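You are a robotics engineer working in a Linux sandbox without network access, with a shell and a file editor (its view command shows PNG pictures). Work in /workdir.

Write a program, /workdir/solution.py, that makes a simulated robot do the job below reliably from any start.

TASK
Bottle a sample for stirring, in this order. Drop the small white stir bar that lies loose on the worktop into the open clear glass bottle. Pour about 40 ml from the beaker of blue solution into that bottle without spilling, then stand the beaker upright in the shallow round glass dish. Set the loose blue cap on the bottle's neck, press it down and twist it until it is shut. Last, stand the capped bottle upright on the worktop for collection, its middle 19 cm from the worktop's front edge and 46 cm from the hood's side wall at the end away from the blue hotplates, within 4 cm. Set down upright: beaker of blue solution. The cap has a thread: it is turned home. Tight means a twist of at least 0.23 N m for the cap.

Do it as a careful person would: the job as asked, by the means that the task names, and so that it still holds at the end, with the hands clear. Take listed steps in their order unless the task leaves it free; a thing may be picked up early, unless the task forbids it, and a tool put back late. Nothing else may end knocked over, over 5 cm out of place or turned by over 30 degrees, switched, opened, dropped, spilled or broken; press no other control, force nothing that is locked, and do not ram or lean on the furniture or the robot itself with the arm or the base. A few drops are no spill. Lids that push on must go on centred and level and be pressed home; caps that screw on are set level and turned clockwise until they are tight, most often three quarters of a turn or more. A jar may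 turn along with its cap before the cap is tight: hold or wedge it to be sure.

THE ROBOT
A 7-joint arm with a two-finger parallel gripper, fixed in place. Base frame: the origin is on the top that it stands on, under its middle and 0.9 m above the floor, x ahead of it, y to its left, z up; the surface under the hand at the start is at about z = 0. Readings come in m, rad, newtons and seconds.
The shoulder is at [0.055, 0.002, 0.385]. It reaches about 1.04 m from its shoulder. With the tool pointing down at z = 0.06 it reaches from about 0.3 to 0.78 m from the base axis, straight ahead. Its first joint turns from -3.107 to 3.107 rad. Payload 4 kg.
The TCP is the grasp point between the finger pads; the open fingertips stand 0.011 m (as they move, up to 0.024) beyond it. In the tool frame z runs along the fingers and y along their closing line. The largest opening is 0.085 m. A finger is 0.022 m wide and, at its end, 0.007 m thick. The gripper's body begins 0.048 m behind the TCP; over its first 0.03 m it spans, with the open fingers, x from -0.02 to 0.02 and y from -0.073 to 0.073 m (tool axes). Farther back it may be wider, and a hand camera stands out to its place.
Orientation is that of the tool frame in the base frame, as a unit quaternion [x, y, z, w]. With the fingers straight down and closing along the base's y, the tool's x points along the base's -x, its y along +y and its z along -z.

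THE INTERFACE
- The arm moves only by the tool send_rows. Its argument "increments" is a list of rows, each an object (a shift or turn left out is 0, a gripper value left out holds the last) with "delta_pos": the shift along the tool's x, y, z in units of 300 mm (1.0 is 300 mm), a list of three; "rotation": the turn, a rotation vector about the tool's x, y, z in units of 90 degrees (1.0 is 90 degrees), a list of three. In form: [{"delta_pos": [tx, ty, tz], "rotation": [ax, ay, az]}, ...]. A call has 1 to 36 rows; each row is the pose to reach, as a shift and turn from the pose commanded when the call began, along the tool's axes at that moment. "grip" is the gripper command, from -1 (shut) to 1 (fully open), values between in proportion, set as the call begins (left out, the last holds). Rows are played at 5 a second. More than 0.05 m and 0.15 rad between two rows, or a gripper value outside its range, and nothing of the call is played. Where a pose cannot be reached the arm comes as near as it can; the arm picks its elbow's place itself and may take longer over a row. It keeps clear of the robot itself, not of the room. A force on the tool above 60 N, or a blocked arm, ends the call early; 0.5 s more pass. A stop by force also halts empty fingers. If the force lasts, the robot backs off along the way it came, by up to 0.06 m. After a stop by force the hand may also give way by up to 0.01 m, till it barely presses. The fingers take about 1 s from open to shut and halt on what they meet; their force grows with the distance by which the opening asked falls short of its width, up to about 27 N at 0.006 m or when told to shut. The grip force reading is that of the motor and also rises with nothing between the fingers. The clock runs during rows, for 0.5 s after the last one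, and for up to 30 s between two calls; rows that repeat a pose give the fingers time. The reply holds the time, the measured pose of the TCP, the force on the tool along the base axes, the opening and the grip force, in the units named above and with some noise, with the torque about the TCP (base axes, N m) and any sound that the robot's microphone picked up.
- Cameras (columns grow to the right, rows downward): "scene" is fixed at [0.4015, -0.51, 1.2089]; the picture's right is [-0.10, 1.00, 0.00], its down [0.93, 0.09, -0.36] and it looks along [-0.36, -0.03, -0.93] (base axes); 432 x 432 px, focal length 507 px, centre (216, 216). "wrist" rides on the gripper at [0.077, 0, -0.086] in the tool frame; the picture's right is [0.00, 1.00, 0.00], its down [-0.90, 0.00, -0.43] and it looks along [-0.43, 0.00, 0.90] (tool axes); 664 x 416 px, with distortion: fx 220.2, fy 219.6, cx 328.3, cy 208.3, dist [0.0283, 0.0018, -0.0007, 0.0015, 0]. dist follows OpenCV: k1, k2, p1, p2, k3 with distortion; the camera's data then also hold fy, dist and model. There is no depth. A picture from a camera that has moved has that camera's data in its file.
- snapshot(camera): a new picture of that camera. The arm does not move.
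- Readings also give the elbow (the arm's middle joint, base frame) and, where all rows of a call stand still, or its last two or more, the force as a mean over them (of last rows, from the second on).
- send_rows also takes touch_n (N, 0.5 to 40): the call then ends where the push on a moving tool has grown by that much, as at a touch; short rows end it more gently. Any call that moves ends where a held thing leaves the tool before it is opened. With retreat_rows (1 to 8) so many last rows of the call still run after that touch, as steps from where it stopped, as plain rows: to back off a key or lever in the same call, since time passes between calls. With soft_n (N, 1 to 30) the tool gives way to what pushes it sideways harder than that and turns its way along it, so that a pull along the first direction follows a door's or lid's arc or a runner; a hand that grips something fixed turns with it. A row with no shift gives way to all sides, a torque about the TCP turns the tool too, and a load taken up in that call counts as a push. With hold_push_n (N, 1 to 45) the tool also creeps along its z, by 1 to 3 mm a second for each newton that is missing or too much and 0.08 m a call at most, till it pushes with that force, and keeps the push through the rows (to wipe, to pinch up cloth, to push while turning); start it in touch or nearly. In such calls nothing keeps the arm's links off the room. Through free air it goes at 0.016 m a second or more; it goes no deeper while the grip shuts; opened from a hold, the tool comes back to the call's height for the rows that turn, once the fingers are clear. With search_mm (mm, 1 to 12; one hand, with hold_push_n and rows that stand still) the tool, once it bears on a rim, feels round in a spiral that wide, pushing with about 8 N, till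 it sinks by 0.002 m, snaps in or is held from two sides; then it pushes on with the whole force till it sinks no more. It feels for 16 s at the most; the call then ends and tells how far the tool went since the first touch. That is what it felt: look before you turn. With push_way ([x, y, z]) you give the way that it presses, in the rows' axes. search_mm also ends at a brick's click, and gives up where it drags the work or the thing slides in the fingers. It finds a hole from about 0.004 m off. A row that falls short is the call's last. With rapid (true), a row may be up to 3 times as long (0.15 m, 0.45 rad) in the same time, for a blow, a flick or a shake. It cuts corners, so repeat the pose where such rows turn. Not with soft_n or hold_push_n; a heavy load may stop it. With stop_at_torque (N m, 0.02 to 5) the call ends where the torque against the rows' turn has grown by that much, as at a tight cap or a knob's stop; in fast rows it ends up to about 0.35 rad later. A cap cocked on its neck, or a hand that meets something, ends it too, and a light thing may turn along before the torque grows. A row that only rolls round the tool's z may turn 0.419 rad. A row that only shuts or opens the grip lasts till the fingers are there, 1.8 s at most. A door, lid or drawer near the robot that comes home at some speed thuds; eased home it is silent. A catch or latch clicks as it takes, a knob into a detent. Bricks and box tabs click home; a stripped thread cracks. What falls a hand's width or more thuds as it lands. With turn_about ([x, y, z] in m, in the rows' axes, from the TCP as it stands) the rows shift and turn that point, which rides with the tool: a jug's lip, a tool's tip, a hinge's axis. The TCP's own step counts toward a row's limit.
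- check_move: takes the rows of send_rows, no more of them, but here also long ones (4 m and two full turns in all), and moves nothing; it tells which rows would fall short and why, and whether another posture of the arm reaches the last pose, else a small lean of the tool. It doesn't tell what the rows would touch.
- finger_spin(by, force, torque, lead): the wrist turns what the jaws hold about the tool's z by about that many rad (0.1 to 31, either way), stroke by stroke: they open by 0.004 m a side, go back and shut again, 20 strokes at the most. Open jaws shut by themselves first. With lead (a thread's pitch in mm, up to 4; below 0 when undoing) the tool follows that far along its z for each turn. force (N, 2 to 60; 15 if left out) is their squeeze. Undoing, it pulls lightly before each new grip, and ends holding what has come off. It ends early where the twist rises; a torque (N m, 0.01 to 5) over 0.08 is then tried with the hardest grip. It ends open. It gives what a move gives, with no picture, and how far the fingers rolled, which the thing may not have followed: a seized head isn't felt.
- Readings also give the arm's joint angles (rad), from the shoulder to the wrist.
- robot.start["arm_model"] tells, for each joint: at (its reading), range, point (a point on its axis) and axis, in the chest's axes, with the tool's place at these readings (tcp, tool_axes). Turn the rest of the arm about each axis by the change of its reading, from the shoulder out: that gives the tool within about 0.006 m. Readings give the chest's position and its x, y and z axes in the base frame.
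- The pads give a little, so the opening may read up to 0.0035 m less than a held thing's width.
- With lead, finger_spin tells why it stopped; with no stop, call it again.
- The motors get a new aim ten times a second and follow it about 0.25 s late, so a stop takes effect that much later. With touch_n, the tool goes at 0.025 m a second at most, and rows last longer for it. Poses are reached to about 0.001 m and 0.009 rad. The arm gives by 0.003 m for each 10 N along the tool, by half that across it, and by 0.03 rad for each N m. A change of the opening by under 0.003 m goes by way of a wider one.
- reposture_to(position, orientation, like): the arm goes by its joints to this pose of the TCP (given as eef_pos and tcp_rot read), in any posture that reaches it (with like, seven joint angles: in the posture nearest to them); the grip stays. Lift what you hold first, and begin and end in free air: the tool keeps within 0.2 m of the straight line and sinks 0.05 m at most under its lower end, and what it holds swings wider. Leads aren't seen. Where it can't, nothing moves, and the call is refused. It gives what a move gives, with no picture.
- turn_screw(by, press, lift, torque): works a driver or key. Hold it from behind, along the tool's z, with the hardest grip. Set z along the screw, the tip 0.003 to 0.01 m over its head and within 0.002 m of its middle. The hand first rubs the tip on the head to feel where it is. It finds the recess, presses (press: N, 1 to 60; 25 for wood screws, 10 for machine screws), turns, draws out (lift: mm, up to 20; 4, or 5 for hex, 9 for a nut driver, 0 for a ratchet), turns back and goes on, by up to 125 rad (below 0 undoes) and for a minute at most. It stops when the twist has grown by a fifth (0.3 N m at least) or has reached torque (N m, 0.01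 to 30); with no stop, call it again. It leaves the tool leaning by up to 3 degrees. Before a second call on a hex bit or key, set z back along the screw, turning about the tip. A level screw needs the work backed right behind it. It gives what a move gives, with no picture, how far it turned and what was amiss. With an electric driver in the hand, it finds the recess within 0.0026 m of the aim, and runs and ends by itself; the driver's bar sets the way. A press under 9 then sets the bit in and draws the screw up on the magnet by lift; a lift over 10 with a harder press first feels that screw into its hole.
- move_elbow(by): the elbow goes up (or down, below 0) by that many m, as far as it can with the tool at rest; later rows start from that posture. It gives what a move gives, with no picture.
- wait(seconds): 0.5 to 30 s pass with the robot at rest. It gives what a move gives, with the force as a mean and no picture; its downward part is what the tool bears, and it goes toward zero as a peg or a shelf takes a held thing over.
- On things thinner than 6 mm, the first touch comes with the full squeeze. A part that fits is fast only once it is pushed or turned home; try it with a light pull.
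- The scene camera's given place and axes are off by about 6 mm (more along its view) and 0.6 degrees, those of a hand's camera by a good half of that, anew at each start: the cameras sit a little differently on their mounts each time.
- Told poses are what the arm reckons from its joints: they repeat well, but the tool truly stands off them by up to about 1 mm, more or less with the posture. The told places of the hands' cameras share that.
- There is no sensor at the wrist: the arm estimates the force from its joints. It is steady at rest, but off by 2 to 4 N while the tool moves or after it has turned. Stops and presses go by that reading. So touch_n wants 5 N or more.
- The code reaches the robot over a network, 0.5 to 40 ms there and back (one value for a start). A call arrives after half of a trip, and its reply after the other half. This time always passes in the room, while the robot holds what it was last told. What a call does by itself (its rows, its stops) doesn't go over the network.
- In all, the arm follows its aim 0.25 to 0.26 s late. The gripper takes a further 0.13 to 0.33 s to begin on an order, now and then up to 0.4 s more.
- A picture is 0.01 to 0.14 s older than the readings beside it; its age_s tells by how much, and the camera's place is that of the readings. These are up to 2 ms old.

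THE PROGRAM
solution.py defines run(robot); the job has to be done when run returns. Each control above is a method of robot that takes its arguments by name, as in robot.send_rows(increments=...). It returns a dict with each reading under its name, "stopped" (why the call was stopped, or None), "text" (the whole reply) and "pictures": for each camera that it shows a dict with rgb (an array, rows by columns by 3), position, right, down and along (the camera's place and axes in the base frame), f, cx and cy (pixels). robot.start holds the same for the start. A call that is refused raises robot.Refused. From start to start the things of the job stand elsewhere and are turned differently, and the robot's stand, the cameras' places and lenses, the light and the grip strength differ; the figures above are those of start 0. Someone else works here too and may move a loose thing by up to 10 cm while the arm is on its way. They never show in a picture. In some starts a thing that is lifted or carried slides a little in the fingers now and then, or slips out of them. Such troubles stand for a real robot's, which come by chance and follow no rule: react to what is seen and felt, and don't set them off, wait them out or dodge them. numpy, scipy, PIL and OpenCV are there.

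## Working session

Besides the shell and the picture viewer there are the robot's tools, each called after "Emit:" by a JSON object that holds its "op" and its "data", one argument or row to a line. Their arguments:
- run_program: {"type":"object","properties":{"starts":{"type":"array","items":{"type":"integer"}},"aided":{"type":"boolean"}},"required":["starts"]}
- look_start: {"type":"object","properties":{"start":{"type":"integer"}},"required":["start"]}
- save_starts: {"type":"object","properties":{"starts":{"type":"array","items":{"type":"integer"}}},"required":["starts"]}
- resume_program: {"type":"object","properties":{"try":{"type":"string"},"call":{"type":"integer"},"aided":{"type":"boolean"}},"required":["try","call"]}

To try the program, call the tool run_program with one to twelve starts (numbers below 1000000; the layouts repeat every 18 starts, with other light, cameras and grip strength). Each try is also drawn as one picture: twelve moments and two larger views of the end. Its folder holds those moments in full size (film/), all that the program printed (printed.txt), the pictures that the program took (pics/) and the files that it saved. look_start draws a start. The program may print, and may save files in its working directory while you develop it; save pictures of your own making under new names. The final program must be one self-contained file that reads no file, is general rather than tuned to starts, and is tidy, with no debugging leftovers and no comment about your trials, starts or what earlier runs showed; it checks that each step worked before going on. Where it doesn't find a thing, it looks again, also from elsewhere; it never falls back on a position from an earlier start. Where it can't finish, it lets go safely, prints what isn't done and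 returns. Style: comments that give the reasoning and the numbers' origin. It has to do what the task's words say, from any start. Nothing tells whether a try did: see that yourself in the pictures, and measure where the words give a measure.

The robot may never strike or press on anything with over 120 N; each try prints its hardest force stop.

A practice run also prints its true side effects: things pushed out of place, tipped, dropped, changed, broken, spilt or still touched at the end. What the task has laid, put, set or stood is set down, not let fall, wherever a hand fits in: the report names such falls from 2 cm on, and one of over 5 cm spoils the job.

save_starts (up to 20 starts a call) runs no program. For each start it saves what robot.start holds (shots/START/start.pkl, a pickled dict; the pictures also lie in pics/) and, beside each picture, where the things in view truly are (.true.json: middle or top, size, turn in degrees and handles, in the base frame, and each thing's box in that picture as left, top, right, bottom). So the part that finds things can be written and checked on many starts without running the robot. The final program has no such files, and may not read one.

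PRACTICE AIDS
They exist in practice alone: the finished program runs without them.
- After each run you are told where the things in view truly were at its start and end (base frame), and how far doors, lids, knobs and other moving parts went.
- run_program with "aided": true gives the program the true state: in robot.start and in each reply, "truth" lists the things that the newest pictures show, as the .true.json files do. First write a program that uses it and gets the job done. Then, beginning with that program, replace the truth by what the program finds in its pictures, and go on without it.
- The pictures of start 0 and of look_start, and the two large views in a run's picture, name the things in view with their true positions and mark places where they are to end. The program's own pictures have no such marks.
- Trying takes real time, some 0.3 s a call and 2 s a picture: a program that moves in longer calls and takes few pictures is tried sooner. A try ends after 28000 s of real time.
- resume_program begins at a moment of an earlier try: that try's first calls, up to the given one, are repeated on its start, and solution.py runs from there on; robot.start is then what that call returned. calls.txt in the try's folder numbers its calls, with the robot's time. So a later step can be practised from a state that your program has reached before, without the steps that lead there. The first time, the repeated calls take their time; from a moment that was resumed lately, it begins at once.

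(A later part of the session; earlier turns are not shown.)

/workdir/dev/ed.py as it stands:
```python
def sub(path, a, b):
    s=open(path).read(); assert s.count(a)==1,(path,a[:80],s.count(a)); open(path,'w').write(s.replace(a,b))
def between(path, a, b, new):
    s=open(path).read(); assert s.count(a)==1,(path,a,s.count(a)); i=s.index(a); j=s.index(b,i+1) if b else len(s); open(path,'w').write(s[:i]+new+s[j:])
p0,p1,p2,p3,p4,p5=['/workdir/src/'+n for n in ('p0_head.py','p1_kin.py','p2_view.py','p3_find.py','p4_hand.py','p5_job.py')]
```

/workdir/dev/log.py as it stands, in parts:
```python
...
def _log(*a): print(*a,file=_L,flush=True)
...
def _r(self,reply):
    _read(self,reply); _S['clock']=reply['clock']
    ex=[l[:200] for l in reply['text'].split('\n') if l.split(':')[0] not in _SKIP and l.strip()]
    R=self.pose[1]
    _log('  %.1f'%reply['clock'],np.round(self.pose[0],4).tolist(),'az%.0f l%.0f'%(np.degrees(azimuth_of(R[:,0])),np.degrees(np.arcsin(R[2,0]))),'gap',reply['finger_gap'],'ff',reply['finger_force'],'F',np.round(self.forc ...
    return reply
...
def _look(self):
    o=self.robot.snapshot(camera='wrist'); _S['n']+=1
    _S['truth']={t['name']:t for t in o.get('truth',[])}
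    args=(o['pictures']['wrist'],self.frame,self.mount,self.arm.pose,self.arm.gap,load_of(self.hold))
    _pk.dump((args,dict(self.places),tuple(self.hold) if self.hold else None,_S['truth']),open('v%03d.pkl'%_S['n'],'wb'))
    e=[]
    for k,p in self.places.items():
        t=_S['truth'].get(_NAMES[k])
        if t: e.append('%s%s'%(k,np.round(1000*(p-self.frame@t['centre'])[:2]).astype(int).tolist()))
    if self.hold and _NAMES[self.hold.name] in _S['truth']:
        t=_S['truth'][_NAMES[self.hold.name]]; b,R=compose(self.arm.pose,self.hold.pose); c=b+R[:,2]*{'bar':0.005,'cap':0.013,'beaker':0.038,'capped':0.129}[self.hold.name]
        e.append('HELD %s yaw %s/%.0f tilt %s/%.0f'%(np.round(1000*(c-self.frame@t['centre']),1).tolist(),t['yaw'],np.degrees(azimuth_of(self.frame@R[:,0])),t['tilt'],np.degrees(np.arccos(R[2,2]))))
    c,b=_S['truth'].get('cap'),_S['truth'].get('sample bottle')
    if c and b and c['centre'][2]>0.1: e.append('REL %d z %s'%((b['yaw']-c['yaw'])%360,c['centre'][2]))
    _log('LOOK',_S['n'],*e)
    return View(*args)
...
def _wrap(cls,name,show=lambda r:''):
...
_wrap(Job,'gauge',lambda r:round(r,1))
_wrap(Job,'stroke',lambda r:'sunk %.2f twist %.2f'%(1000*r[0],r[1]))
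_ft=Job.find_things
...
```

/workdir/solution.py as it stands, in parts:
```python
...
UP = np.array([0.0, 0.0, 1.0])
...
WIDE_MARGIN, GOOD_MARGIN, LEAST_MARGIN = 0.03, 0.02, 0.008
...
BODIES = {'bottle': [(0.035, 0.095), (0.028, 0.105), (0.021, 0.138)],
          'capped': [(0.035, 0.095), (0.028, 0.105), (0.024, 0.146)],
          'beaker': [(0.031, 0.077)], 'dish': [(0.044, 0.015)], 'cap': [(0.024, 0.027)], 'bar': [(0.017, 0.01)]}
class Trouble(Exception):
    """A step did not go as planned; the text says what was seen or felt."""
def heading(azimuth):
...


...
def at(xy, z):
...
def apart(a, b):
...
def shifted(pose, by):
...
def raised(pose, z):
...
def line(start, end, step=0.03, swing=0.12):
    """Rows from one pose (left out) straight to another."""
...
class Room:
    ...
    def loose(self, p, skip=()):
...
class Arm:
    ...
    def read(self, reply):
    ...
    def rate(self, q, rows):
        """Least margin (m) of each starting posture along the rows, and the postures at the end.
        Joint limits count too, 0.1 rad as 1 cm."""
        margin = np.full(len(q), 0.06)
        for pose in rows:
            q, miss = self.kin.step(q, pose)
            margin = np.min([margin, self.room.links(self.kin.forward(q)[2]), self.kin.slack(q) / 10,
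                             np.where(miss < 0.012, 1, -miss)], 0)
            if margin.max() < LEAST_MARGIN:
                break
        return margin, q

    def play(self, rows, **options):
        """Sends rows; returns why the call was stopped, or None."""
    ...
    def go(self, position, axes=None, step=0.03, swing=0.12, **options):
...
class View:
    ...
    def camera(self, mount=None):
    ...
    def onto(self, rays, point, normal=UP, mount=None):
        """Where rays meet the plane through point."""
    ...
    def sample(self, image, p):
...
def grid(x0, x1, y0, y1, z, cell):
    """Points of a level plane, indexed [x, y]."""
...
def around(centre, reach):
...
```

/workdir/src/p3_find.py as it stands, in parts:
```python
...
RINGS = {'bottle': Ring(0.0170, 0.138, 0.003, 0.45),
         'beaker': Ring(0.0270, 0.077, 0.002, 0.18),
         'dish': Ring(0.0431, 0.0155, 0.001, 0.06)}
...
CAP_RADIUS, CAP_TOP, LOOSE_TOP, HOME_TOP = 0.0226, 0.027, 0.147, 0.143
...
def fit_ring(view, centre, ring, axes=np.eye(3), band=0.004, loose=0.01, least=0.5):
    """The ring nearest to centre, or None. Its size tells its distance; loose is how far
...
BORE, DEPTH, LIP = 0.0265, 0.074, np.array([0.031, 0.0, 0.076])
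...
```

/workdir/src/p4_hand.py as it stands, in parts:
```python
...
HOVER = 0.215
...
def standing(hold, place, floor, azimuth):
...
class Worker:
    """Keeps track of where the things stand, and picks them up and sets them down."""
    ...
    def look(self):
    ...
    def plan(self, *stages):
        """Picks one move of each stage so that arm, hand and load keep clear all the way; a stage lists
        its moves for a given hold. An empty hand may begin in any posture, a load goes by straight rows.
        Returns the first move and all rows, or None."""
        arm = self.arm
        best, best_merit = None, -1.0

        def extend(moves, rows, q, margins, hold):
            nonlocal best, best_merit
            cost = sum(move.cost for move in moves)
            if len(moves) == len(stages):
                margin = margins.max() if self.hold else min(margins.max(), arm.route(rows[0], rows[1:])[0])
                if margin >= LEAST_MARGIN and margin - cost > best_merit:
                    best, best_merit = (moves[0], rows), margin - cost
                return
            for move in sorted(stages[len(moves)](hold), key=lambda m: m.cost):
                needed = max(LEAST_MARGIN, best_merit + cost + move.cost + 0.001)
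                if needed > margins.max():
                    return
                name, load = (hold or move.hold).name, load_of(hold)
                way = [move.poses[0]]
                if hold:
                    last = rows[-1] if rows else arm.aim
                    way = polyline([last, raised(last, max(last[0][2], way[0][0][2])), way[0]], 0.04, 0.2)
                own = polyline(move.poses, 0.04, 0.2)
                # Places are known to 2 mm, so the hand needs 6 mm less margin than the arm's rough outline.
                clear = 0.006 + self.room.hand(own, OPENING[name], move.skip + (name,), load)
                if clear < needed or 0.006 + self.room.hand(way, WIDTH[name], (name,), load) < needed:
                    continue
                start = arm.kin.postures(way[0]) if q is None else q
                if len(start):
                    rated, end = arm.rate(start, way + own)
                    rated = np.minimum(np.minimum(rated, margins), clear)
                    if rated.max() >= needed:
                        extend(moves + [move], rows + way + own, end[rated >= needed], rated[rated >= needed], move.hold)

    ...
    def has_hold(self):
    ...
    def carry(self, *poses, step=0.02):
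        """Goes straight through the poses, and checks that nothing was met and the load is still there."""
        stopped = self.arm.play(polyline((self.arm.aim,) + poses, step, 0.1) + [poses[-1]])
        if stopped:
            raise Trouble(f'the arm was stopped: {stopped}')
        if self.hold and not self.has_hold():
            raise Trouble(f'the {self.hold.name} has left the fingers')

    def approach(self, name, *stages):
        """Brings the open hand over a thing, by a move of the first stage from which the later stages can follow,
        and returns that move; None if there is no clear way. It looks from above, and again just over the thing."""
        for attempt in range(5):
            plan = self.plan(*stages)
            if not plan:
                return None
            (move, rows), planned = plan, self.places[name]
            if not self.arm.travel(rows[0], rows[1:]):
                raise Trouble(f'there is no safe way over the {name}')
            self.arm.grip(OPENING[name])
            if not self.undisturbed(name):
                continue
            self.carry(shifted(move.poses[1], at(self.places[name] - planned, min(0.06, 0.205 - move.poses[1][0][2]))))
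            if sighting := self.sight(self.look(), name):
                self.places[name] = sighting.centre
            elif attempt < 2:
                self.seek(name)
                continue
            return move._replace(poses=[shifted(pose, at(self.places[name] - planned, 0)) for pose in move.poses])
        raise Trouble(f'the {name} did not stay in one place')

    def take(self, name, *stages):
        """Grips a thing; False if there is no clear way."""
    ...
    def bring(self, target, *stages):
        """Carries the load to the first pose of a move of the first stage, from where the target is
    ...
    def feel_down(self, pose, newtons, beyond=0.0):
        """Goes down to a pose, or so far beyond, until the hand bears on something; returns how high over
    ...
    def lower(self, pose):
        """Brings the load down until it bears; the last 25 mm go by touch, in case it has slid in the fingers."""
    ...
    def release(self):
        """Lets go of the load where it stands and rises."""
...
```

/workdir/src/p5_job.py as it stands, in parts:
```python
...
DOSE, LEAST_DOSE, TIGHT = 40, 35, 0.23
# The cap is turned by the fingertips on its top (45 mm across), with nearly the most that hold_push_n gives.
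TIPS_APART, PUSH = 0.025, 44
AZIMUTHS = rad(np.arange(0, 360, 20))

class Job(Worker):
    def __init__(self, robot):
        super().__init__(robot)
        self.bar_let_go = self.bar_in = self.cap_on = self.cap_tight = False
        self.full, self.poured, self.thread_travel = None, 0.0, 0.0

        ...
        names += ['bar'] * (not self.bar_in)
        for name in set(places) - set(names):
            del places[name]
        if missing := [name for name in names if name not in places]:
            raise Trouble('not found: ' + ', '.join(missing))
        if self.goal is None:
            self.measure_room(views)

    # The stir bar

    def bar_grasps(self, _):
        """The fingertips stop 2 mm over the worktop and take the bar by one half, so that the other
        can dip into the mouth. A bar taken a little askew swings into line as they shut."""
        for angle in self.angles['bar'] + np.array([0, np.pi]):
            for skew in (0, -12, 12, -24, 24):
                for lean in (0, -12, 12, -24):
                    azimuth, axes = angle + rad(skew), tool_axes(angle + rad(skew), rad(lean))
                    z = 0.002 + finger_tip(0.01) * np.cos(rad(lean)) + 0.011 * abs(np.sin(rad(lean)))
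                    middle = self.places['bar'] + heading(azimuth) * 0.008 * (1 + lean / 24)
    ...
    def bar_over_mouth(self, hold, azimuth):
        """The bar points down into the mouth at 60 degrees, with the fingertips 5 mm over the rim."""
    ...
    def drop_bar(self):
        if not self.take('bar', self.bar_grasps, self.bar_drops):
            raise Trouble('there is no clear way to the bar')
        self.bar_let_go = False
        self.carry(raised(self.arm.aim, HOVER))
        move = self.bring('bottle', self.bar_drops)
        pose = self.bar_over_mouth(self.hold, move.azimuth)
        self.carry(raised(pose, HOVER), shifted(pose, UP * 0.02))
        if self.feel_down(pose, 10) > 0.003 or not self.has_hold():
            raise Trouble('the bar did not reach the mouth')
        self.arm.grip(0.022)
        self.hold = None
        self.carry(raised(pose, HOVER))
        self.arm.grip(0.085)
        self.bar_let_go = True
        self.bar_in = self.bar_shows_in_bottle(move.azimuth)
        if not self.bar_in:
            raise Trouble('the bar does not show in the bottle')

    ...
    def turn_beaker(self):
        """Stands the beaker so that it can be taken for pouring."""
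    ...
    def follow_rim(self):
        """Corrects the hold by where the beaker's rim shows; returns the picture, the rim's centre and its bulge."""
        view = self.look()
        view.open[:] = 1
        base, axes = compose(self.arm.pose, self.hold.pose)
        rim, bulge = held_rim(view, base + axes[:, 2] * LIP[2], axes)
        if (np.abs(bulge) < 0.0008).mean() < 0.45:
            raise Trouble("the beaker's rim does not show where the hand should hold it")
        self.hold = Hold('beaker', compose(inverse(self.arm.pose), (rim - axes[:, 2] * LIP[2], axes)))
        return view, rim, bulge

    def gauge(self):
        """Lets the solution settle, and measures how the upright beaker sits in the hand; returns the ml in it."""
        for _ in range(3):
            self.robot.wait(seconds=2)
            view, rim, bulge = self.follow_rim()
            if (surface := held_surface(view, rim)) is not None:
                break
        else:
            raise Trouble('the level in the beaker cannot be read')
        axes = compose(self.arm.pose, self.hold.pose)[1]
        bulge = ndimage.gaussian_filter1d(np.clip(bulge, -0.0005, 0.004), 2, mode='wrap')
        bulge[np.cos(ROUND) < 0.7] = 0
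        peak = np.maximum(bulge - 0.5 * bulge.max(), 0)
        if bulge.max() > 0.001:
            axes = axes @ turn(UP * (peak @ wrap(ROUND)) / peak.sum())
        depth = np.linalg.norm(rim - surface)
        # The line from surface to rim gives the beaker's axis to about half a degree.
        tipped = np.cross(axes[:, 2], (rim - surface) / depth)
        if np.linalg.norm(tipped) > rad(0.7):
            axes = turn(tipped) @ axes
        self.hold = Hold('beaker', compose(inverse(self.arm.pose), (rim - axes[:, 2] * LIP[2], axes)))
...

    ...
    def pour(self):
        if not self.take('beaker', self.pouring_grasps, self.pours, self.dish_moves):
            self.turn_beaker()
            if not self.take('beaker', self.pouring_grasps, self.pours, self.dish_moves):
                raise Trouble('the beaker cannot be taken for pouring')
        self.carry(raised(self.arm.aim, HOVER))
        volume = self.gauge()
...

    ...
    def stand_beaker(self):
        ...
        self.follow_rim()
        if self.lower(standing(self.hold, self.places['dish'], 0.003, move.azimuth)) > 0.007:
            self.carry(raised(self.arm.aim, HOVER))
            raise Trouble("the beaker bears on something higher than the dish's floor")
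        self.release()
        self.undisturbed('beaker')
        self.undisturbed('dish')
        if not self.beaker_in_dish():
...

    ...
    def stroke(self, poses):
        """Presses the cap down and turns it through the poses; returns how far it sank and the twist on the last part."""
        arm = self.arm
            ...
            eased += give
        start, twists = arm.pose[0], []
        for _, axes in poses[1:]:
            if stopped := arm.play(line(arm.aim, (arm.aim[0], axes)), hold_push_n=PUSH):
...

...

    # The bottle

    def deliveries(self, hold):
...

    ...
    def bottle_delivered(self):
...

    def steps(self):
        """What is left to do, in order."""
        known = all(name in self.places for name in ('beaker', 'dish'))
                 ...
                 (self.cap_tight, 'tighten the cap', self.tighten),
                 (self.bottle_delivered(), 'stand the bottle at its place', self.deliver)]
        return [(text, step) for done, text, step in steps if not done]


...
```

```bash
cd /workdir && cat > /tmp/e.py <<'EOF'
exec(open('/workdir/dev/ed.py').read())
sub(p5,'''# The cap is turned by the fingertips on its top (45 mm across), with nearly the most that hold_push_n gives.
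TIPS_APART, PUSH = 0.025, 44
''','''# The cap is turned by the fingertips on its top, with nearly the most that hold_push_n gives. At this opening
# the fingers' links stand in line under the push; wider, they fold at the knuckle, and narrower, the tips skid.
TIPS_APART, PUSH = 0.015, 44
PITCH = 0.004
''')
between(p5,"        start, twists = arm.pose[0], []\n","    # The bottle\n",'''        start, twists = arm.pose, []
        for _, axes in poses[1:]:
            if arm.play(line(arm.aim, (arm.aim[0], axes)), hold_push_n=PUSH) or arm.gap > 2 * TIPS_APART:
                twists = []
                break
            twists.append(arm.reply['torque'][2])
        end = arm.pose
        # Back the way it was loaded. As the fingers spring back, the robot may take that for a lost load and stop.
        arm.go(end[0] - eased + UP * 0.0009 * PUSH, step=0.008)
        for _ in range(3):
            arm.aim = arm.pose
            if not arm.go(at(end[0], HOVER)):
                break
        self.places['capped'] = at(end[0], self.capped_top)
        turns = Rotation.from_matrix(start[1].T @ end[1]).magnitude() / (2 * np.pi)
        # The torque reading has an offset that changes with the posture; the free hand tells it.
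        twist = np.mean(twists) - arm.reply['torque'][2] if twists else 0.0
        return turns, min(start[0][2] - end[0][2], 1.2 * PITCH * turns), twist

    def tighten(self):
        """One hand cannot hold the bottle too, so the push does: the worktop's friction takes about 0.009 N m
        for each newton, 0.4 N m in all. Gripped from the side, the cap would slide through the pads at half that
        push. The cap is tight when the thread has drawn it down, and then, over two strokes, it sinks much less
        than the pitch would have it and turns against that friction. A twist reads true to about 0.15 N m."""
        last = np.zeros(3)
        for _ in range(14):
            move = self.approach('capped', self.strokes)
            if not move:
                raise Trouble('there is no room to turn the cap')
            stroke = np.array(self.stroke(move.poses[1:-1]))
            self.thread_travel += stroke[1]
            self.capped_top = np.clip(LOOSE_TOP - self.thread_travel, HOME_TOP, LOOSE_TOP)
            (turns, sunk, twist), last = (last + stroke) / 2, stroke
            if self.thread_travel > PITCH / 2 and sunk < 0.6 * PITCH * turns and twist > TIGHT + 0.1:
                self.cap_tight = True
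                return
        raise Trouble('the cap does not come tight')

''')
sub(p5,'''returns how far it sank and the twist on the last part."""''','''returns how many turns
        it went, how far it sank, and the twist on the last part."""''')
# stillness
sub(p5,'''    def steps(self):
''','''    def contents_rest(self):
        """Whether the bottle's floor looks alike for 6 s. Blurred by 2 mm, grain changes it
        by under a tenth, and a moving bar by a third or more."""
        floor, last = grid(*around(self.places['capped'], 0.024), 0.012, 0.001), None
        for _ in range(5):
            view = self.look()
            shade = cv2.GaussianBlur(view.sample(view.grey, floor), (0, 0), 2)
            shade -= np.median(shade)
            if last is not None and np.abs(shade - last).max() > 0.18:
                return False
            last = shade
            self.robot.wait(seconds=1)
        return True

    def steady(self):
        """A bottle that has been set down may shiver on and keep the bar moving; a short grip stills it."""
        for _ in range(5):
            self.bottle_still = self.contents_rest()
            if self.bottle_still:
                return
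            if self.take('capped', self.bottle_grasps):
                self.release()
        raise Trouble('the stir bar keeps moving in the bottle')

    def steps(self):
''')
sub(p5,'''                 (self.bottle_delivered(), 'stand the bottle at its place', self.deliver)]''','''                 (self.bottle_delivered(), 'stand the bottle at its place', self.deliver),
                 (self.bottle_still, 'see that bottle and bar are at rest', self.steady)]''')
sub(p5,"self.cap_on = self.cap_tight = False","self.cap_on = self.cap_tight = self.bottle_still = False")
sub(p5,'''    def steady(self):
        """A bottle that has been set down may shiver on and keep the bar moving; a short grip stills it."""
        for _ in range(5):
''','''    def steady(self):
        """The bar may keep moving in a bottle that has been set down; a short grip on the bottle stills it."""
        for _ in range(5):
''')
# mouth check
sub(p5,'''        view = self.look()
        mouth = fit_ring(view, self.places['bottle'], RINGS['bottle'], least=0.3)
        if mouth and mouth.score > 0.5 and apart(mouth.centre, self.places['bottle']) < 0.005:
            ray = (mouth.centre - view.camera()[0]) @ view.camera()[1]
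            self.places['bottle'] = view.onto(ray[None], UP * RINGS['bottle'].top)[0]
            self.follow_rim()
''','''        if self.follow_mouth():
            self.follow_rim()
''')
sub(p5,'''    # The stir bar

''','''    def follow_mouth(self):
        """With a load just over the bottle, which hides part of its rim: whether the mouth
        is where it should be. Its place is refined by what shows."""
        view = self.look()
        mouth = fit_ring(view, self.places['bottle'], RINGS['bottle'], least=0.3)
        if not mouth or mouth.score < 0.5 or apart(mouth.centre, self.places['bottle']) > 0.005:
            return False
        ray = (mouth.centre - view.camera()[0]) @ view.camera()[1]
        self.places['bottle'] = view.onto(ray[None], UP * RINGS['bottle'].top)[0]
        return True

    # The stir bar

''')
sub(p5,'''        move = self.bring('bottle', self.bar_drops)
        pose = self.bar_over_mouth(self.hold, move.azimuth)
        self.carry(raised(pose, HOVER), shifted(pose, UP * 0.02))
        if self.feel_down(pose, 10) > 0.003 or not self.has_hold():
''','''        for _ in range(3):
            move = self.bring('bottle', self.bar_drops)
            pose = self.bar_over_mouth(self.hold, move.azimuth)
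            self.carry(raised(pose, HOVER), shifted(pose, UP * 0.02))
            if self.follow_mouth():
                break
        else:
            raise Trouble("the bottle's mouth does not show under the bar")
        pose = self.bar_over_mouth(self.hold, move.azimuth)
        if self.feel_down(pose, 10) > 0.003 or not self.has_hold():
''')
# beaker in the dish
sub(p5,'''        if self.lower(standing(self.hold, self.places['dish'], 0.003, move.azimuth)) > 0.007:
            self.carry(raised(self.arm.aim, HOVER))
            raise Trouble("the beaker bears on something higher than the dish's floor")
''','''        if self.lower(standing(self.hold, self.places['dish'], 0.003, move.azimuth)) > 0.007:
            # Either it has slid down in the fingers, or it is on the dish's rim, 12 mm over the floor.
            if self.follow_rim()[1][2] > LIP[2] + 0.01:
                self.carry(raised(self.arm.aim, HOVER))
                raise Trouble("the beaker bears on something higher than the dish's floor")
''')
sub(p5,'''        if not self.take('beaker', self.pouring_grasps, self.pours, self.dish_moves):
            self.turn_beaker()
            if not self.take('beaker', self.pouring_grasps, self.pours, self.dish_moves):
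                raise''','''        if not self.take('beaker', self.pouring_grasps, self.pours, self.dish_moves):
            self.turn_beaker()
            if not (self.take('beaker', self.pouring_grasps, self.pours, self.dish_moves)
                    or self.take('beaker', self.pouring_grasps, self.pours)):
                raise''')
sub(p4,'''            plan = self.plan(*stages)
            if not plan:
                raise Trouble(f'there is no clear way to the {target}''','''            plan = self.plan(*stages) or self.plan(stages[0])
            if not plan:
                raise Trouble(f'there is no clear way to the {target}''')
sub(p4,'''        best, best_merit = None, -1.0
''','''        best, best_merit = None, -1.0
        # The elbow drifts a little from the forecast; a way planned before the grasp is not given up for that.
        grace = 0.004 if self.hold else 0.0
''')
sub(p4,"rated = np.minimum(np.minimum(rated, margins), clear)","rated = np.minimum(np.minimum(rated + grace, margins), clear)")
sub(p1,'''            if margin.max() < LEAST_MARGIN:
                break
        return margin, q''','''            if margin.max() < 0:
                break
        return margin, q''')
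sub(p4,'''            raise Trouble(f'the {self.hold.name} has left the fingers')
        return height
''','''            raise Trouble(f'the {self.hold.name} has left the fingers')
        if height < -0.009:
            raise Trouble(f'nothing bears the {self.hold.name}')
        return height
''')
sub('/workdir/dev/log.py',"lambda r:'sunk %.2f twist %.2f'%(1000*r[0],r[1]))","lambda r:'sunk %.2f twist %.2f'%(1000*r[1],r[2]))\nfor _n in ('follow_mouth','contents_rest'): _wrap(Job,_n,lambda r:r)")
sub('/workdir/dev/log.py',"np.degrees(np.arccos(R[2,2]))","np.degrees(np.arccos(min(1,R[2,2])))")
sub('/workdir/dev/log.py',"'Tz',reply['torque'][2],*ex)","'Tz',reply['torque'][2],*[e for e in ex if 'head leant' not in e and 'hardest press' not in e],'q',reply['joint angles'])")
EOF
python3 /tmp/e.py && cat src/p*.py dev/log.py > solution.py && python3 -c "import ast;ast.parse(open('solution.py').read())"
```

```text
(no output)
```

```bash
cd /workdir && cat > dev/shift.py <<'EOF'

# ---- development: pretend that things were moved, by falsifying where they are believed to be
_done=set()
def _falsify(job,name,tag):
    if tag in _done or name not in job.places: return
    _done.add(tag)
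    rng=np.random.default_rng(int(abs(job.robot.start['joint angles'][0])*1e3)+int(job.robot.start['pictures']['wrist']['rgb'].sum())%1000+len(_done))
    if rng.random()<0.35: return
    for _ in range(200):
        p=job.places[name]+heading(rng.uniform(0,6.3))*rng.uniform(0.03,0.1)
        if job.room.front+0.07<p[0]<job.room.front+0.31 and job.room.loose(at(p,0.01)[None],(name,))[0]>BODIES[name][0][0]+0.012:
            _log('>> FALSIFY',tag,np.round(1000*(p-job.places[name]))); job.places[name]=p; return
_ap,_br=Worker.approach,Worker.bring
def _a(self,name,*s):
    _falsify(self,name,'take '+name); return _ap(self,name,*s)
def _b(self,name,*s):
    if self.hold.name!='cap' or True: _falsify(self,name,'bring %s to %s'%(self.hold.name,name))
    return _br(self,name,*s)
Worker.approach,Worker.bring=_a,_b
EOF
cat src/p*.py dev/log.py dev/shift.py > solution.py
```

```text
(no output)
```

Emit:
{"op": "run_program", "data": {
  "starts": [18,19,21,22,24,25,28,32],
  "aided": true
}}

```text
start 18: the program ran to its end; ended at 1376 s after 753 calls; force stops 0; side effects: none; picture: runs/032_start18/film.png
truly, at the start (base frame, m): long stir bar middle [-0.096, -0.405, 0.005], turned -52.0 degrees; sample bottle middle [0.001, -0.498, 0.068], turned 71.0 degrees; beaker of blue solution middle [-0.103, -0.641, 0.038], turned -70.0 degrees; glass dish middle [0.051, -0.802, 0.007], turned -54.0 degrees
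truly, at the end (base frame, m): long stir bar middle [-0.091, -0.406, 0.005], turned 30.0 degrees; sample bottle middle [0.001, -0.498, 0.068], turned 71.0 degrees; beaker of blue solution middle [-0.103, -0.641, 0.038], turned -70.0 degrees; glass dish middle [0.051, -0.802, 0.007], turned -54.0 degrees; hood worktop front top [-0.015, -0.41, 0.0], turned 90.0 degrees; conical flask middle [-0.21, -0.38, 0.073], turned 90.0 degrees; lab beaker middle [-0.21, -0.26, 0.048], turned 130.0 degrees; small funnel middle [-0.33, -0.38, 0.048], turned 90.0 degrees; cap middle [-0.01, -0.62, 0.013], turned 90.0 degrees; cork ring middle [-0.335, -0.52, 0.015], turned 90.0 degrees; beaker of water middle [-0.21, -0.15, 0.048], turned 90.0 degrees; sponge middle [-0.325, -0.635, 0.016]; digital probe thermometer middle [-0.402, -0.261, 0.007], turned 90.0 degrees; teaspoon middle [-0.18, -0.75, 0.007], turned 95.0 degrees; kitchen tongs middle [-0.35, -0.174, 0.015], turned 90.0 degrees; measuring cylinder middle [-0.47, -0.27, 0.125], turned 90.0 degrees
truly, parts that move: water valve turns from 0 (shut) to 180 (open) degrees: 0 at the start, 0 to 0 on the way, 0 at the end; digital scale tare button slides from 0 (shut) to 2 (open) mm: -0 at the start, -0 to -0 on the way, -0 at the end; hood fan switch turns from -11 (shut) to 11 (open) degrees: 11 at the start, 11 to 11 on the way, 11 at the end; hood light switch turns from -11 (shut) to 11 (open) degrees: 11 at the start, 11 to 11 on the way, 11 at the end; dial turns from 0 (shut) to 355 (open) degrees: 0 at the start, 0 to 0 on the way, 0 at the end; nitrogen valve turns from 0 (shut) to 180 (open) degrees: 0 at the start, 0 to 0 on the way, 0 at the end
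Next: drop the stir bar into the bottle.
Trouble: the bottle's mouth does not show under the bar.
Next: drop the stir bar into the bottle.
Trouble: the bottle's mouth does not show under the bar.
Next: drop the stir bar into the bottle.
Trouble: the bottle's mouth does not show under the bar.
Next: drop the stir bar into the bottle.
Trouble: the bottle's mouth does not show under the bar.
Next: drop the stir bar into the bottle.
Trouble: the bottle's mouth does not show under the bar.
Next: drop the stir bar into the bottle.
Trouble: the bottle's mouth does not show under the bar.
Next: drop the stir bar into the bottle.
Trouble: the bottle's mouth does not show under the bar.
Next: drop the stir bar into the bottle.
Trouble: the bottle's mouth does not show under the bar.
Next: drop the stir bar into the bottle.
Trouble: the bottle's mouth does not show under the bar.
Next: drop the stir bar into the bottle.
Trouble: the bottle's mouth does not show under the bar.
Next: drop the stir bar into the bottle.
Trouble: the bottle's mouth does not show under the bar.
Next: drop the stir bar into the bottle.
Trouble: the bottle's mouth does not show under the bar.
Not done: drop the stir bar into the bottle; pour 40 ml into the bottle; stand the beaker in the dish; set the cap on the bottle; tighten the cap; stand the bottle at its place; see that bottle and bar are at rest.
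clock 1375.9 looks 270 real 2694 cpu 248

start 19: the program ran to its end; ended at 205 s after 118 calls; force stops 0; side effects: none; picture: runs/032_start19/film.png
truly, at the start (base frame, m): long stir bar middle [-0.082, 0.492, 0.005], turned -10.0 degrees; sample bottle middle [-0.009, 0.526, 0.068], turned -105.0 degrees; beaker of blue solution middle [0.111, 0.511, 0.038], turned -162.0 degrees; glass dish middle [0.031, 0.893, 0.007], turned -13.0 degrees; hood worktop front top [0.015, 0.41, 0.0], turned -90.0 degrees; conical flask middle [0.21, 0.38, 0.073], turned -90.0 degrees; cap middle [0.01, 0.62, 0.013], turned -90.0 degrees
truly, at the end (base frame, m): long stir bar middle [0.039, 0.901, 0.011], turned -137.0 degrees; sample bottle middle [-0.009, 0.526, 0.068], turned -105.0 degrees; beaker of blue solution middle [0.111, 0.511, 0.038], turned -162.0 degrees; glass dish middle [0.031, 0.893, 0.007], turned -12.0 degrees; cap middle [0.01, 0.62, 0.013], turned -90.0 degrees; conical flask middle [0.21, 0.38, 0.073], turned -90.0 degrees; teaspoon middle [0.18, 0.75, 0.007], turned -85.0 degrees; lab beaker middle [0.21, 0.26, 0.048], turned -50.0 degrees; water valve middle [-0.193, 0.37, -0.148], turned to 0.0 degrees (shut 0.0, open 180.0); cork ring middle [0.335, 0.52, 0.015], turned -90.0 degrees; small funnel middle [0.33, 0.38, 0.048], turned -90.0 degrees; sponge middle [0.325, 0.635, 0.016]
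truly, parts that move: water valve turns from 0 (shut) to 180 (open) degrees: 0 at the start, 0 to 0 on the way, 0 at the end; digital scale tare button slides from 0 (shut) to 2 (open) mm: -0 at the start, -0 to -0 on the way, -0 at the end; hood fan switch turns from -11 (shut) to 11 (open) degrees: 11 at the start, 11 to 11 on the way, 11 at the end; hood light switch turns from -11 (shut) to 11 (open) degrees: 11 at the start, 11 to 11 on the way, 11 at the end; dial turns from 0 (shut) to 355 (open) degrees: 0 at the start, 0 to 0 on the way, 0 at the end; nitrogen valve turns from 0 (shut) to 180 (open) degrees: 0 at the start, 0 to 0 on the way, 0 at the end
Next: drop the stir bar into the bottle.
Trouble: the bottle's mouth does not show under the bar.
Next: drop the stir bar into the bottle.
Trouble: the bottle's mouth does not show under the bar.
Stopped: the arm was stopped: stopped in row 11: the held thing left the tool; the commanded pose is now the measured one.
Not done: drop the stir bar into the bottle; pour 40 ml into the bottle; stand the beaker in the dish; set the cap on the bottle; tighten the cap; stand the bottle at its place; see that bottle and bar are at rest.
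clock 205.2 looks 44 real 530 cpu 45

start 21: the program ran to its end; ended at 1033 s after 593 calls; force stops 0; side effects: stir bar is still touched; picture: runs/032_start21/film.png
truly, at the start (base frame, m): long stir bar middle [0.136, 0.348, 0.005], turned -163.0 degrees; sample bottle middle [0.021, 0.503, 0.068], turned -109.0 degrees; beaker of blue solution middle [-0.078, 0.494, 0.038], turned 111.0 degrees; glass dish middle [0.007, 0.87, 0.007], turned 126.0 degrees; hood worktop front top [0.015, 0.41, 0.0], turned -90.0 degrees; conical flask middle [0.21, 0.38, 0.073], turned -90.0 degrees; test tube middle [0.458, 0.408, 0.079], turned 107.0 degrees; lab beaker middle [0.21, 0.26, 0.048], turned -50.0 degrees; small funnel middle [0.33, 0.38, 0.048], turned -90.0 degrees; test tube middle [0.458, 0.469, 0.079], turned 119.0 degrees; test tube middle [0.454, 0.499, 0.079], turned 158.0 degrees; measuring cylinder middle [0.47, 0.27, 0.125], turned -90.0 degrees; test tube middle [0.488, 0.378, 0.079], turned 144.0 degrees; test tube middle [0.49, 0.438, 0.079], turned 108.0 degrees; test tube middle [0.454, 0.529, 0.079], turned 158.0 degrees; bottle cap middle [0.45, 0.615, 0.127], turned -104.0 degrees
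truly, at the end (base frame, m): long stir bar middle [0.022, 0.503, 0.196], turned 20.0 degrees; sample bottle middle [0.021, 0.503, 0.068], turned -109.0 degrees; beaker of blue solution middle [-0.078, 0.494, 0.038], turned 111.0 degrees; glass dish middle [0.007, 0.87, 0.007], turned 126.0 degrees; hood worktop front top [0.015, 0.41, 0.0], turned -90.0 degrees; cap middle [0.01, 0.62, 0.013], turned -90.0 degrees; conical flask middle [0.21, 0.38, 0.073], turned -90.0 degrees; teaspoon middle [0.18, 0.75, 0.007], turned -85.0 degrees; lab beaker middle [0.21, 0.26, 0.048], turned -50.0 degrees; cork ring middle [0.335, 0.52, 0.015], turned -90.0 degrees; small funnel middle [0.33, 0.38, 0.048], turned -90.0 degrees; sponge middle [0.325, 0.635, 0.016]; jar lid middle [0.31, 0.775, 0.09], turned -90.0 degrees; water valve middle [-0.193, 0.37, -0.148], turned to 0.0 degrees (shut 0.0, open 180.0); beaker of water middle [0.21, 0.15, 0.048], turned -90.0 degrees; salt jar middle [0.31, 0.775, 0.047], turned -90.0 degrees
truly, parts that move: water valve turns from 0 (shut) to 180 (open) degrees: 0 at the start, 0 to 0 on the way, 0 at the end; digital scale tare button slides from 0 (shut) to 2 (open) mm: -0 at the start, -0 to -0 on the way, -0 at the end; hood fan switch turns from -11 (shut) to 11 (open) degrees: 11 at the start, 11 to 11 on the way, 11 at the end; hood light switch turns from -11 (shut) to 11 (open) degrees: 11 at the start, 11 to 11 on the way, 11 at the end; dial turns from 0 (shut) to 355 (open) degrees: 0 at the start, 0 to 0 on the way, 0 at the end
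Next: drop the stir bar into the bottle.
Trouble: the bottle's mouth does not show under the bar.
Next: drop the stir bar into the bottle.
Trouble: the bottle's mouth does not show under the bar.
Next: drop the stir bar into the bottle.
Trouble: the bottle's mouth does not show under the bar.
Next: drop the stir bar into the bottle.
Trouble: the bottle's mouth does not show under the bar.
Next: drop the stir bar into the bottle.
Trouble: the bottle's mouth does not show under the bar.
Next: drop the stir bar into the bottle.
Trouble: the bottle's mouth does not show under the bar.
Next: drop the stir bar into the bottle.
Trouble: the bottle's mouth does not show under the bar.
Next: drop the stir bar into the bottle.
Trouble: the bottle's mouth does not show under the bar.
Next: drop the stir bar into the bottle.
Trouble: the bottle's mouth does not show under the bar.
Next: drop the stir bar into the bottle.
Trouble: the bottle's mouth does not show under the bar.
Stopped: there is no free place for the bar.
Not done: drop the stir bar into the bottle; pour 40 ml into the bottle; stand the beaker in the dish; set the cap on the bottle; tighten the cap; stand the bottle at its place; see that bottle and bar are at rest.
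clock 1033.1 looks 208 real 2290 cpu 224

start 22: the simulator could not run this start; take another

start 24: the program ran to its end; ended at 252 s after 132 calls; force stops 0; side effects: none; picture: runs/032_start24/film.png
truly, at the start (base frame, m): long stir bar middle [-0.037, 0.408, 0.005], turned 81.0 degrees; sample bottle middle [0.031, 0.496, 0.068], turned 170.0 degrees; beaker of blue solution middle [0.058, 0.72, 0.038], turned -73.0 degrees; glass dish middle [-0.041, 0.772, 0.007], turned 178.0 degrees; hood worktop front top [0.015, 0.41, 0.0], turned -90.0 degrees; test tube middle [0.458, 0.408, 0.079], turned 107.0 degrees; measuring cylinder middle [0.47, 0.27, 0.125], turned -90.0 degrees; conical flask middle [0.21, 0.38, 0.073], turned -90.0 degrees; test tube middle [0.488, 0.378, 0.079], turned 144.0 degrees; test tube middle [0.458, 0.469, 0.079], turned 119.0 degrees; small funnel middle [0.33, 0.38, 0.048], turned -90.0 degrees; test tube middle [0.49, 0.438, 0.079], turned 108.0 degrees; lab beaker middle [0.21, 0.26, 0.048], turned -50.0 degrees; test tube middle [0.454, 0.499, 0.079], turned 158.0 degrees; test tube middle [0.454, 0.529, 0.079], turned 158.0 degrees; test tube middle [0.49, 0.499, 0.079], turned 120.0 degrees
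truly, at the end (base frame, m): long stir bar middle [-0.014, 0.409, 0.005], turned -112.0 degrees; sample bottle middle [0.031, 0.496, 0.068], turned 170.0 degrees; beaker of blue solution middle [0.058, 0.72, 0.038], turned -73.0 degrees; glass dish middle [-0.041, 0.772, 0.007], turned 178.0 degrees; hood worktop front top [0.015, 0.41, 0.0], turned -90.0 degrees; cap middle [0.01, 0.62, 0.013], turned -90.0 degrees; conical flask middle [0.21, 0.38, 0.073], turned -90.0 degrees; lab beaker middle [0.21, 0.26, 0.048], turned -50.0 degrees; water valve middle [-0.193, 0.37, -0.148], turned to 0.0 degrees (shut 0.0, open 180.0); beaker of water middle [0.21, 0.15, 0.048], turned -90.0 degrees; small funnel middle [0.33, 0.38, 0.048], turned -90.0 degrees; nitrogen valve middle [-0.193, 0.21, -0.148], turned to 0.0 degrees (shut 0.0, open 180.0); teaspoon middle [0.18, 0.75, 0.007], turned -85.0 degrees; cork ring middle [0.335, 0.52, 0.015], turned -90.0 degrees
truly, parts that move: water valve turns from 0 (shut) to 180 (open) degrees: 0 at the start, 0 to 0 on the way, 0 at the end; digital scale tare button slides from 0 (shut) to 2 (open) mm: -0 at the start, -0 to -0 on the way, -0 at the end; hood fan switch turns from -11 (shut) to 11 (open) degrees: 11 at the start, 11 to 11 on the way, 11 at the end; dial turns from 0 (shut) to 355 (open) degrees: 0 at the start, 0 to 0 on the way, 0 at the end; nitrogen valve turns from 0 (shut) to 180 (open) degrees: 0 at the start, 0 to 0 on the way, 0 at the end
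Next: drop the stir bar into the bottle.
Trouble: the bottle's mouth does not show under the bar.
Next: drop the stir bar into the bottle.
Trouble: the bottle's mouth does not show under the bar.
Stopped: the arm was stopped: stopped in row 4: the held thing left the tool; the commanded pose is now the measured one.
Not done: drop the stir bar into the bottle; pour 40 ml into the bottle; stand the beaker in the dish; set the cap on the bottle; tighten the cap; stand the bottle at its place; see that bottle and bar are at rest.
clock 251.9 looks 49 real 615 cpu 49

start 25: the program ran to its end; ended at 1274 s after 692 calls; force stops 0; side effects: none; picture: runs/032_start25/film.png
truly, at the start (base frame, m): long stir bar middle [-0.101, 0.559, 0.005], turned -75.0 degrees; sample bottle middle [0.032, 0.562, 0.068], turned -82.0 degrees; beaker of blue solution middle [0.002, 0.781, 0.038], turned 143.0 degrees; glass dish middle [-0.047, 0.899, 0.007], turned -145.0 degrees; hood worktop front top [0.015, 0.46, 0.0], turned -90.0 degrees
truly, at the end (base frame, m): long stir bar middle [-0.098, 0.557, 0.006], turned 30.0 degrees; sample bottle middle [0.032, 0.562, 0.068], turned -82.0 degrees; beaker of blue solution middle [0.002, 0.781, 0.038], turned 143.0 degrees; glass dish middle [-0.047, 0.899, 0.007], turned -145.0 degrees; hood worktop front top [0.015, 0.46, 0.0], turned -90.0 degrees; cap middle [0.01, 0.67, 0.013], turned -90.0 degrees; conical flask middle [0.21, 0.43, 0.073], turned -90.0 degrees; water valve middle [-0.193, 0.42, -0.148], turned to 0.0 degrees (shut 0.0, open 180.0); lab beaker middle [0.21, 0.31, 0.048], turned -50.0 degrees
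truly, parts that move: water valve turns from 0 (shut) to 180 (open) degrees: 0 at the start, 0 to 0 on the way, 0 at the end; digital scale tare button slides from 0 (shut) to 2 (open) mm: -0 at the start, -0 to -0 on the way, -0 at the end; hood fan switch turns from -11 (shut) to 11 (open) degrees: 11 at the start, 11 to 11 on the way, 11 at the end; dial turns from 0 (shut) to 355 (open) degrees: 0 at the start, 0 to 0 on the way, 0 at the end; nitrogen valve turns from 0 (shut) to 180 (open) degrees: 0 at the start, 0 to 0 on the way, 0 at the end
Next: drop the stir bar into the bottle.
Trouble: the bottle's mouth does not show under the bar.
Next: drop the stir bar into the bottle.
Trouble: the bottle's mouth does not show under the bar.
Next: drop the stir bar into the bottle.
Trouble: the bottle's mouth does not show under the bar.
Next: drop the stir bar into the bottle.
Trouble: the bottle's mouth does not show under the bar.
Next: drop the stir bar into the bottle.
Trouble: the bottle's mouth does not show under the bar.
Next: drop the stir bar into the bottle.
Trouble: the bottle's mouth does not show under the bar.
Next: drop the stir bar into the bottle.
Trouble: the bottle's mouth does not show under the bar.
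Next: drop the stir bar into the bottle.
Trouble: the bottle's mouth does not show under the bar.
Next: drop the stir bar into the bottle.
Trouble: the bottle's mouth does not show under the bar.
Next: drop the stir bar into the bottle.
Trouble: the bottle's mouth does not show under the bar.
Next: drop the stir bar into the bottle.
Trouble: the bottle's mouth does not show under the bar.
Next: drop the stir bar into the bottle.
Trouble: the bottle's mouth does not show under the bar.
Not done: drop the stir bar into the bottle; pour 40 ml into the bottle; stand the beaker in the dish; set the cap on the bottle; tighten the cap; stand the bottle at its place; see that bottle and bar are at rest.
clock 1274.0 looks 244 real 2721 cpu 257

start 28: the program ran to its end; ended at 65 s after 24 calls; force stops 0; side effects: none; picture: runs/032_start28/film.png
truly, at the start (base frame, m): long stir bar middle [-0.025, 0.327, 0.005], turned 109.0 degrees; sample bottle middle [-0.013, 0.495, 0.068], turned -111.0 degrees; beaker of blue solution middle [0.129, 0.615, 0.038], turned -22.0 degrees; glass dish middle [0.078, 0.809, 0.007], turned -161.0 degrees; hood worktop front top [0.015, 0.41, 0.0], turned -90.0 degrees
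truly, at the end (base frame, m): long stir bar middle [-0.025, 0.327, 0.005], turned 109.0 degrees; sample bottle middle [-0.013, 0.495, 0.068], turned -111.0 degrees; beaker of blue solution middle [0.129, 0.615, 0.038], turned -22.0 degrees; glass dish middle [0.078, 0.809, 0.007], turned -161.0 degrees; hood worktop front top [0.015, 0.41, 0.0], turned -90.0 degrees
Trouble: not found: beaker, dish, bottle, cap, bar.
Trouble: not found: beaker, dish, bottle, cap, bar.
Trouble: not found: beaker, dish, bottle, cap, bar.
Trouble: not found: beaker, dish, bottle, cap, bar.
Trouble: not found: beaker, dish, bottle, cap, bar.
Trouble: not found: beaker, dish, bottle, cap, bar.
Trouble: not found: beaker, dish, bottle, cap, bar.
Trouble: not found: beaker, dish, bottle, cap, bar.
Trouble: not found: beaker, dish, bottle, cap, bar.
Trouble: not found: beaker, dish, bottle, cap, bar.
Trouble: not found: beaker, dish, bottle, cap, bar.
Trouble: not found: beaker, dish, bottle, cap, bar.
Not done: drop the stir bar into the bottle; pour 40 ml into the bottle; stand the beaker in the dish; set the cap on the bottle; tighten the cap; stand the bottle at its place; see that bottle and bar are at rest.
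clock 65.0 looks 0 real 186 cpu 47

start 32: the program ran to its end; ended at 93 s after 43 calls; force stops 0; side effects: stir bar is still touched; picture: runs/032_start32/film.png
truly, at the start (base frame, m): long stir bar middle [0.13, 0.56, 0.005], turned -8.0 degrees; sample bottle middle [0.024, 0.49, 0.068], turned 95.0 degrees; beaker of blue solution middle [-0.042, 0.732, 0.038], turned 70.0 degrees; glass dish middle [0.034, 0.901, 0.007], turned -47.0 degrees; hood worktop front top [0.015, 0.41, 0.0], turned -90.0 degrees; conical flask middle [0.21, 0.38, 0.073], turned -90.0 degrees; cap middle [0.01, 0.62, 0.013], turned -90.0 degrees; lab beaker middle [0.21, 0.26, 0.048], turned -50.0 degrees
truly, at the end (base frame, m): long stir bar middle [0.024, 0.49, 0.199], turned 20.0 degrees; sample bottle middle [0.024, 0.49, 0.068], turned 95.0 degrees; beaker of blue solution middle [-0.042, 0.732, 0.038], turned 70.0 degrees; glass dish middle [0.034, 0.901, 0.007], turned -47.0 degrees; hood worktop front top [0.015, 0.41, 0.0], turned -90.0 degrees; cap middle [0.01, 0.62, 0.013], turned -90.0 degrees; conical flask middle [0.21, 0.38, 0.073], turned -90.0 degrees; lab beaker middle [0.21, 0.26, 0.048], turned -50.0 degrees; teaspoon middle [0.18, 0.75, 0.007], turned -85.0 degrees; cork ring middle [0.335, 0.52, 0.015], turned -90.0 degrees; small funnel middle [0.33, 0.38, 0.048], turned -90.0 degrees; sponge middle [0.325, 0.635, 0.016]; beaker of water middle [0.21, 0.15, 0.048], turned -90.0 degrees; water valve middle [-0.193, 0.37, -0.148], turned to 0.0 degrees (shut 0.0, open 180.0); jar lid middle [0.31, 0.775, 0.09], turned -90.0 degrees
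truly, parts that move: water valve turns from 0 (shut) to 180 (open) degrees: 0 at the start, 0 to 0 on the way, 0 at the end; digital scale tare button slides from 0 (shut) to 2 (open) mm: -0 at the start, -0 to -0 on the way, -0 at the end; hood fan switch turns from -11 (shut) to 11 (open) degrees: 11 at the start, 11 to 11 on the way, 11 at the end; hood light switch turns from -11 (shut) to 11 (open) degrees: 11 at the start, 11 to 11 on the way, 11 at the end; dial turns from 0 (shut) to 355 (open) degrees: 0 at the start, 0 to 0 on the way, 0 at the end
Next: drop the stir bar into the bottle.
Trouble: there is no clear way to the bottle with the bar.
Stopped: there is no free place for the bar.
Not done: drop the stir bar into the bottle; pour 40 ml into the bottle; stand the beaker in the dish; set the cap on the bottle; tighten the cap; stand the bottle at its place; see that bottle and bar are at rest.
clock 92.9 looks 16 real 238 cpu 25
```

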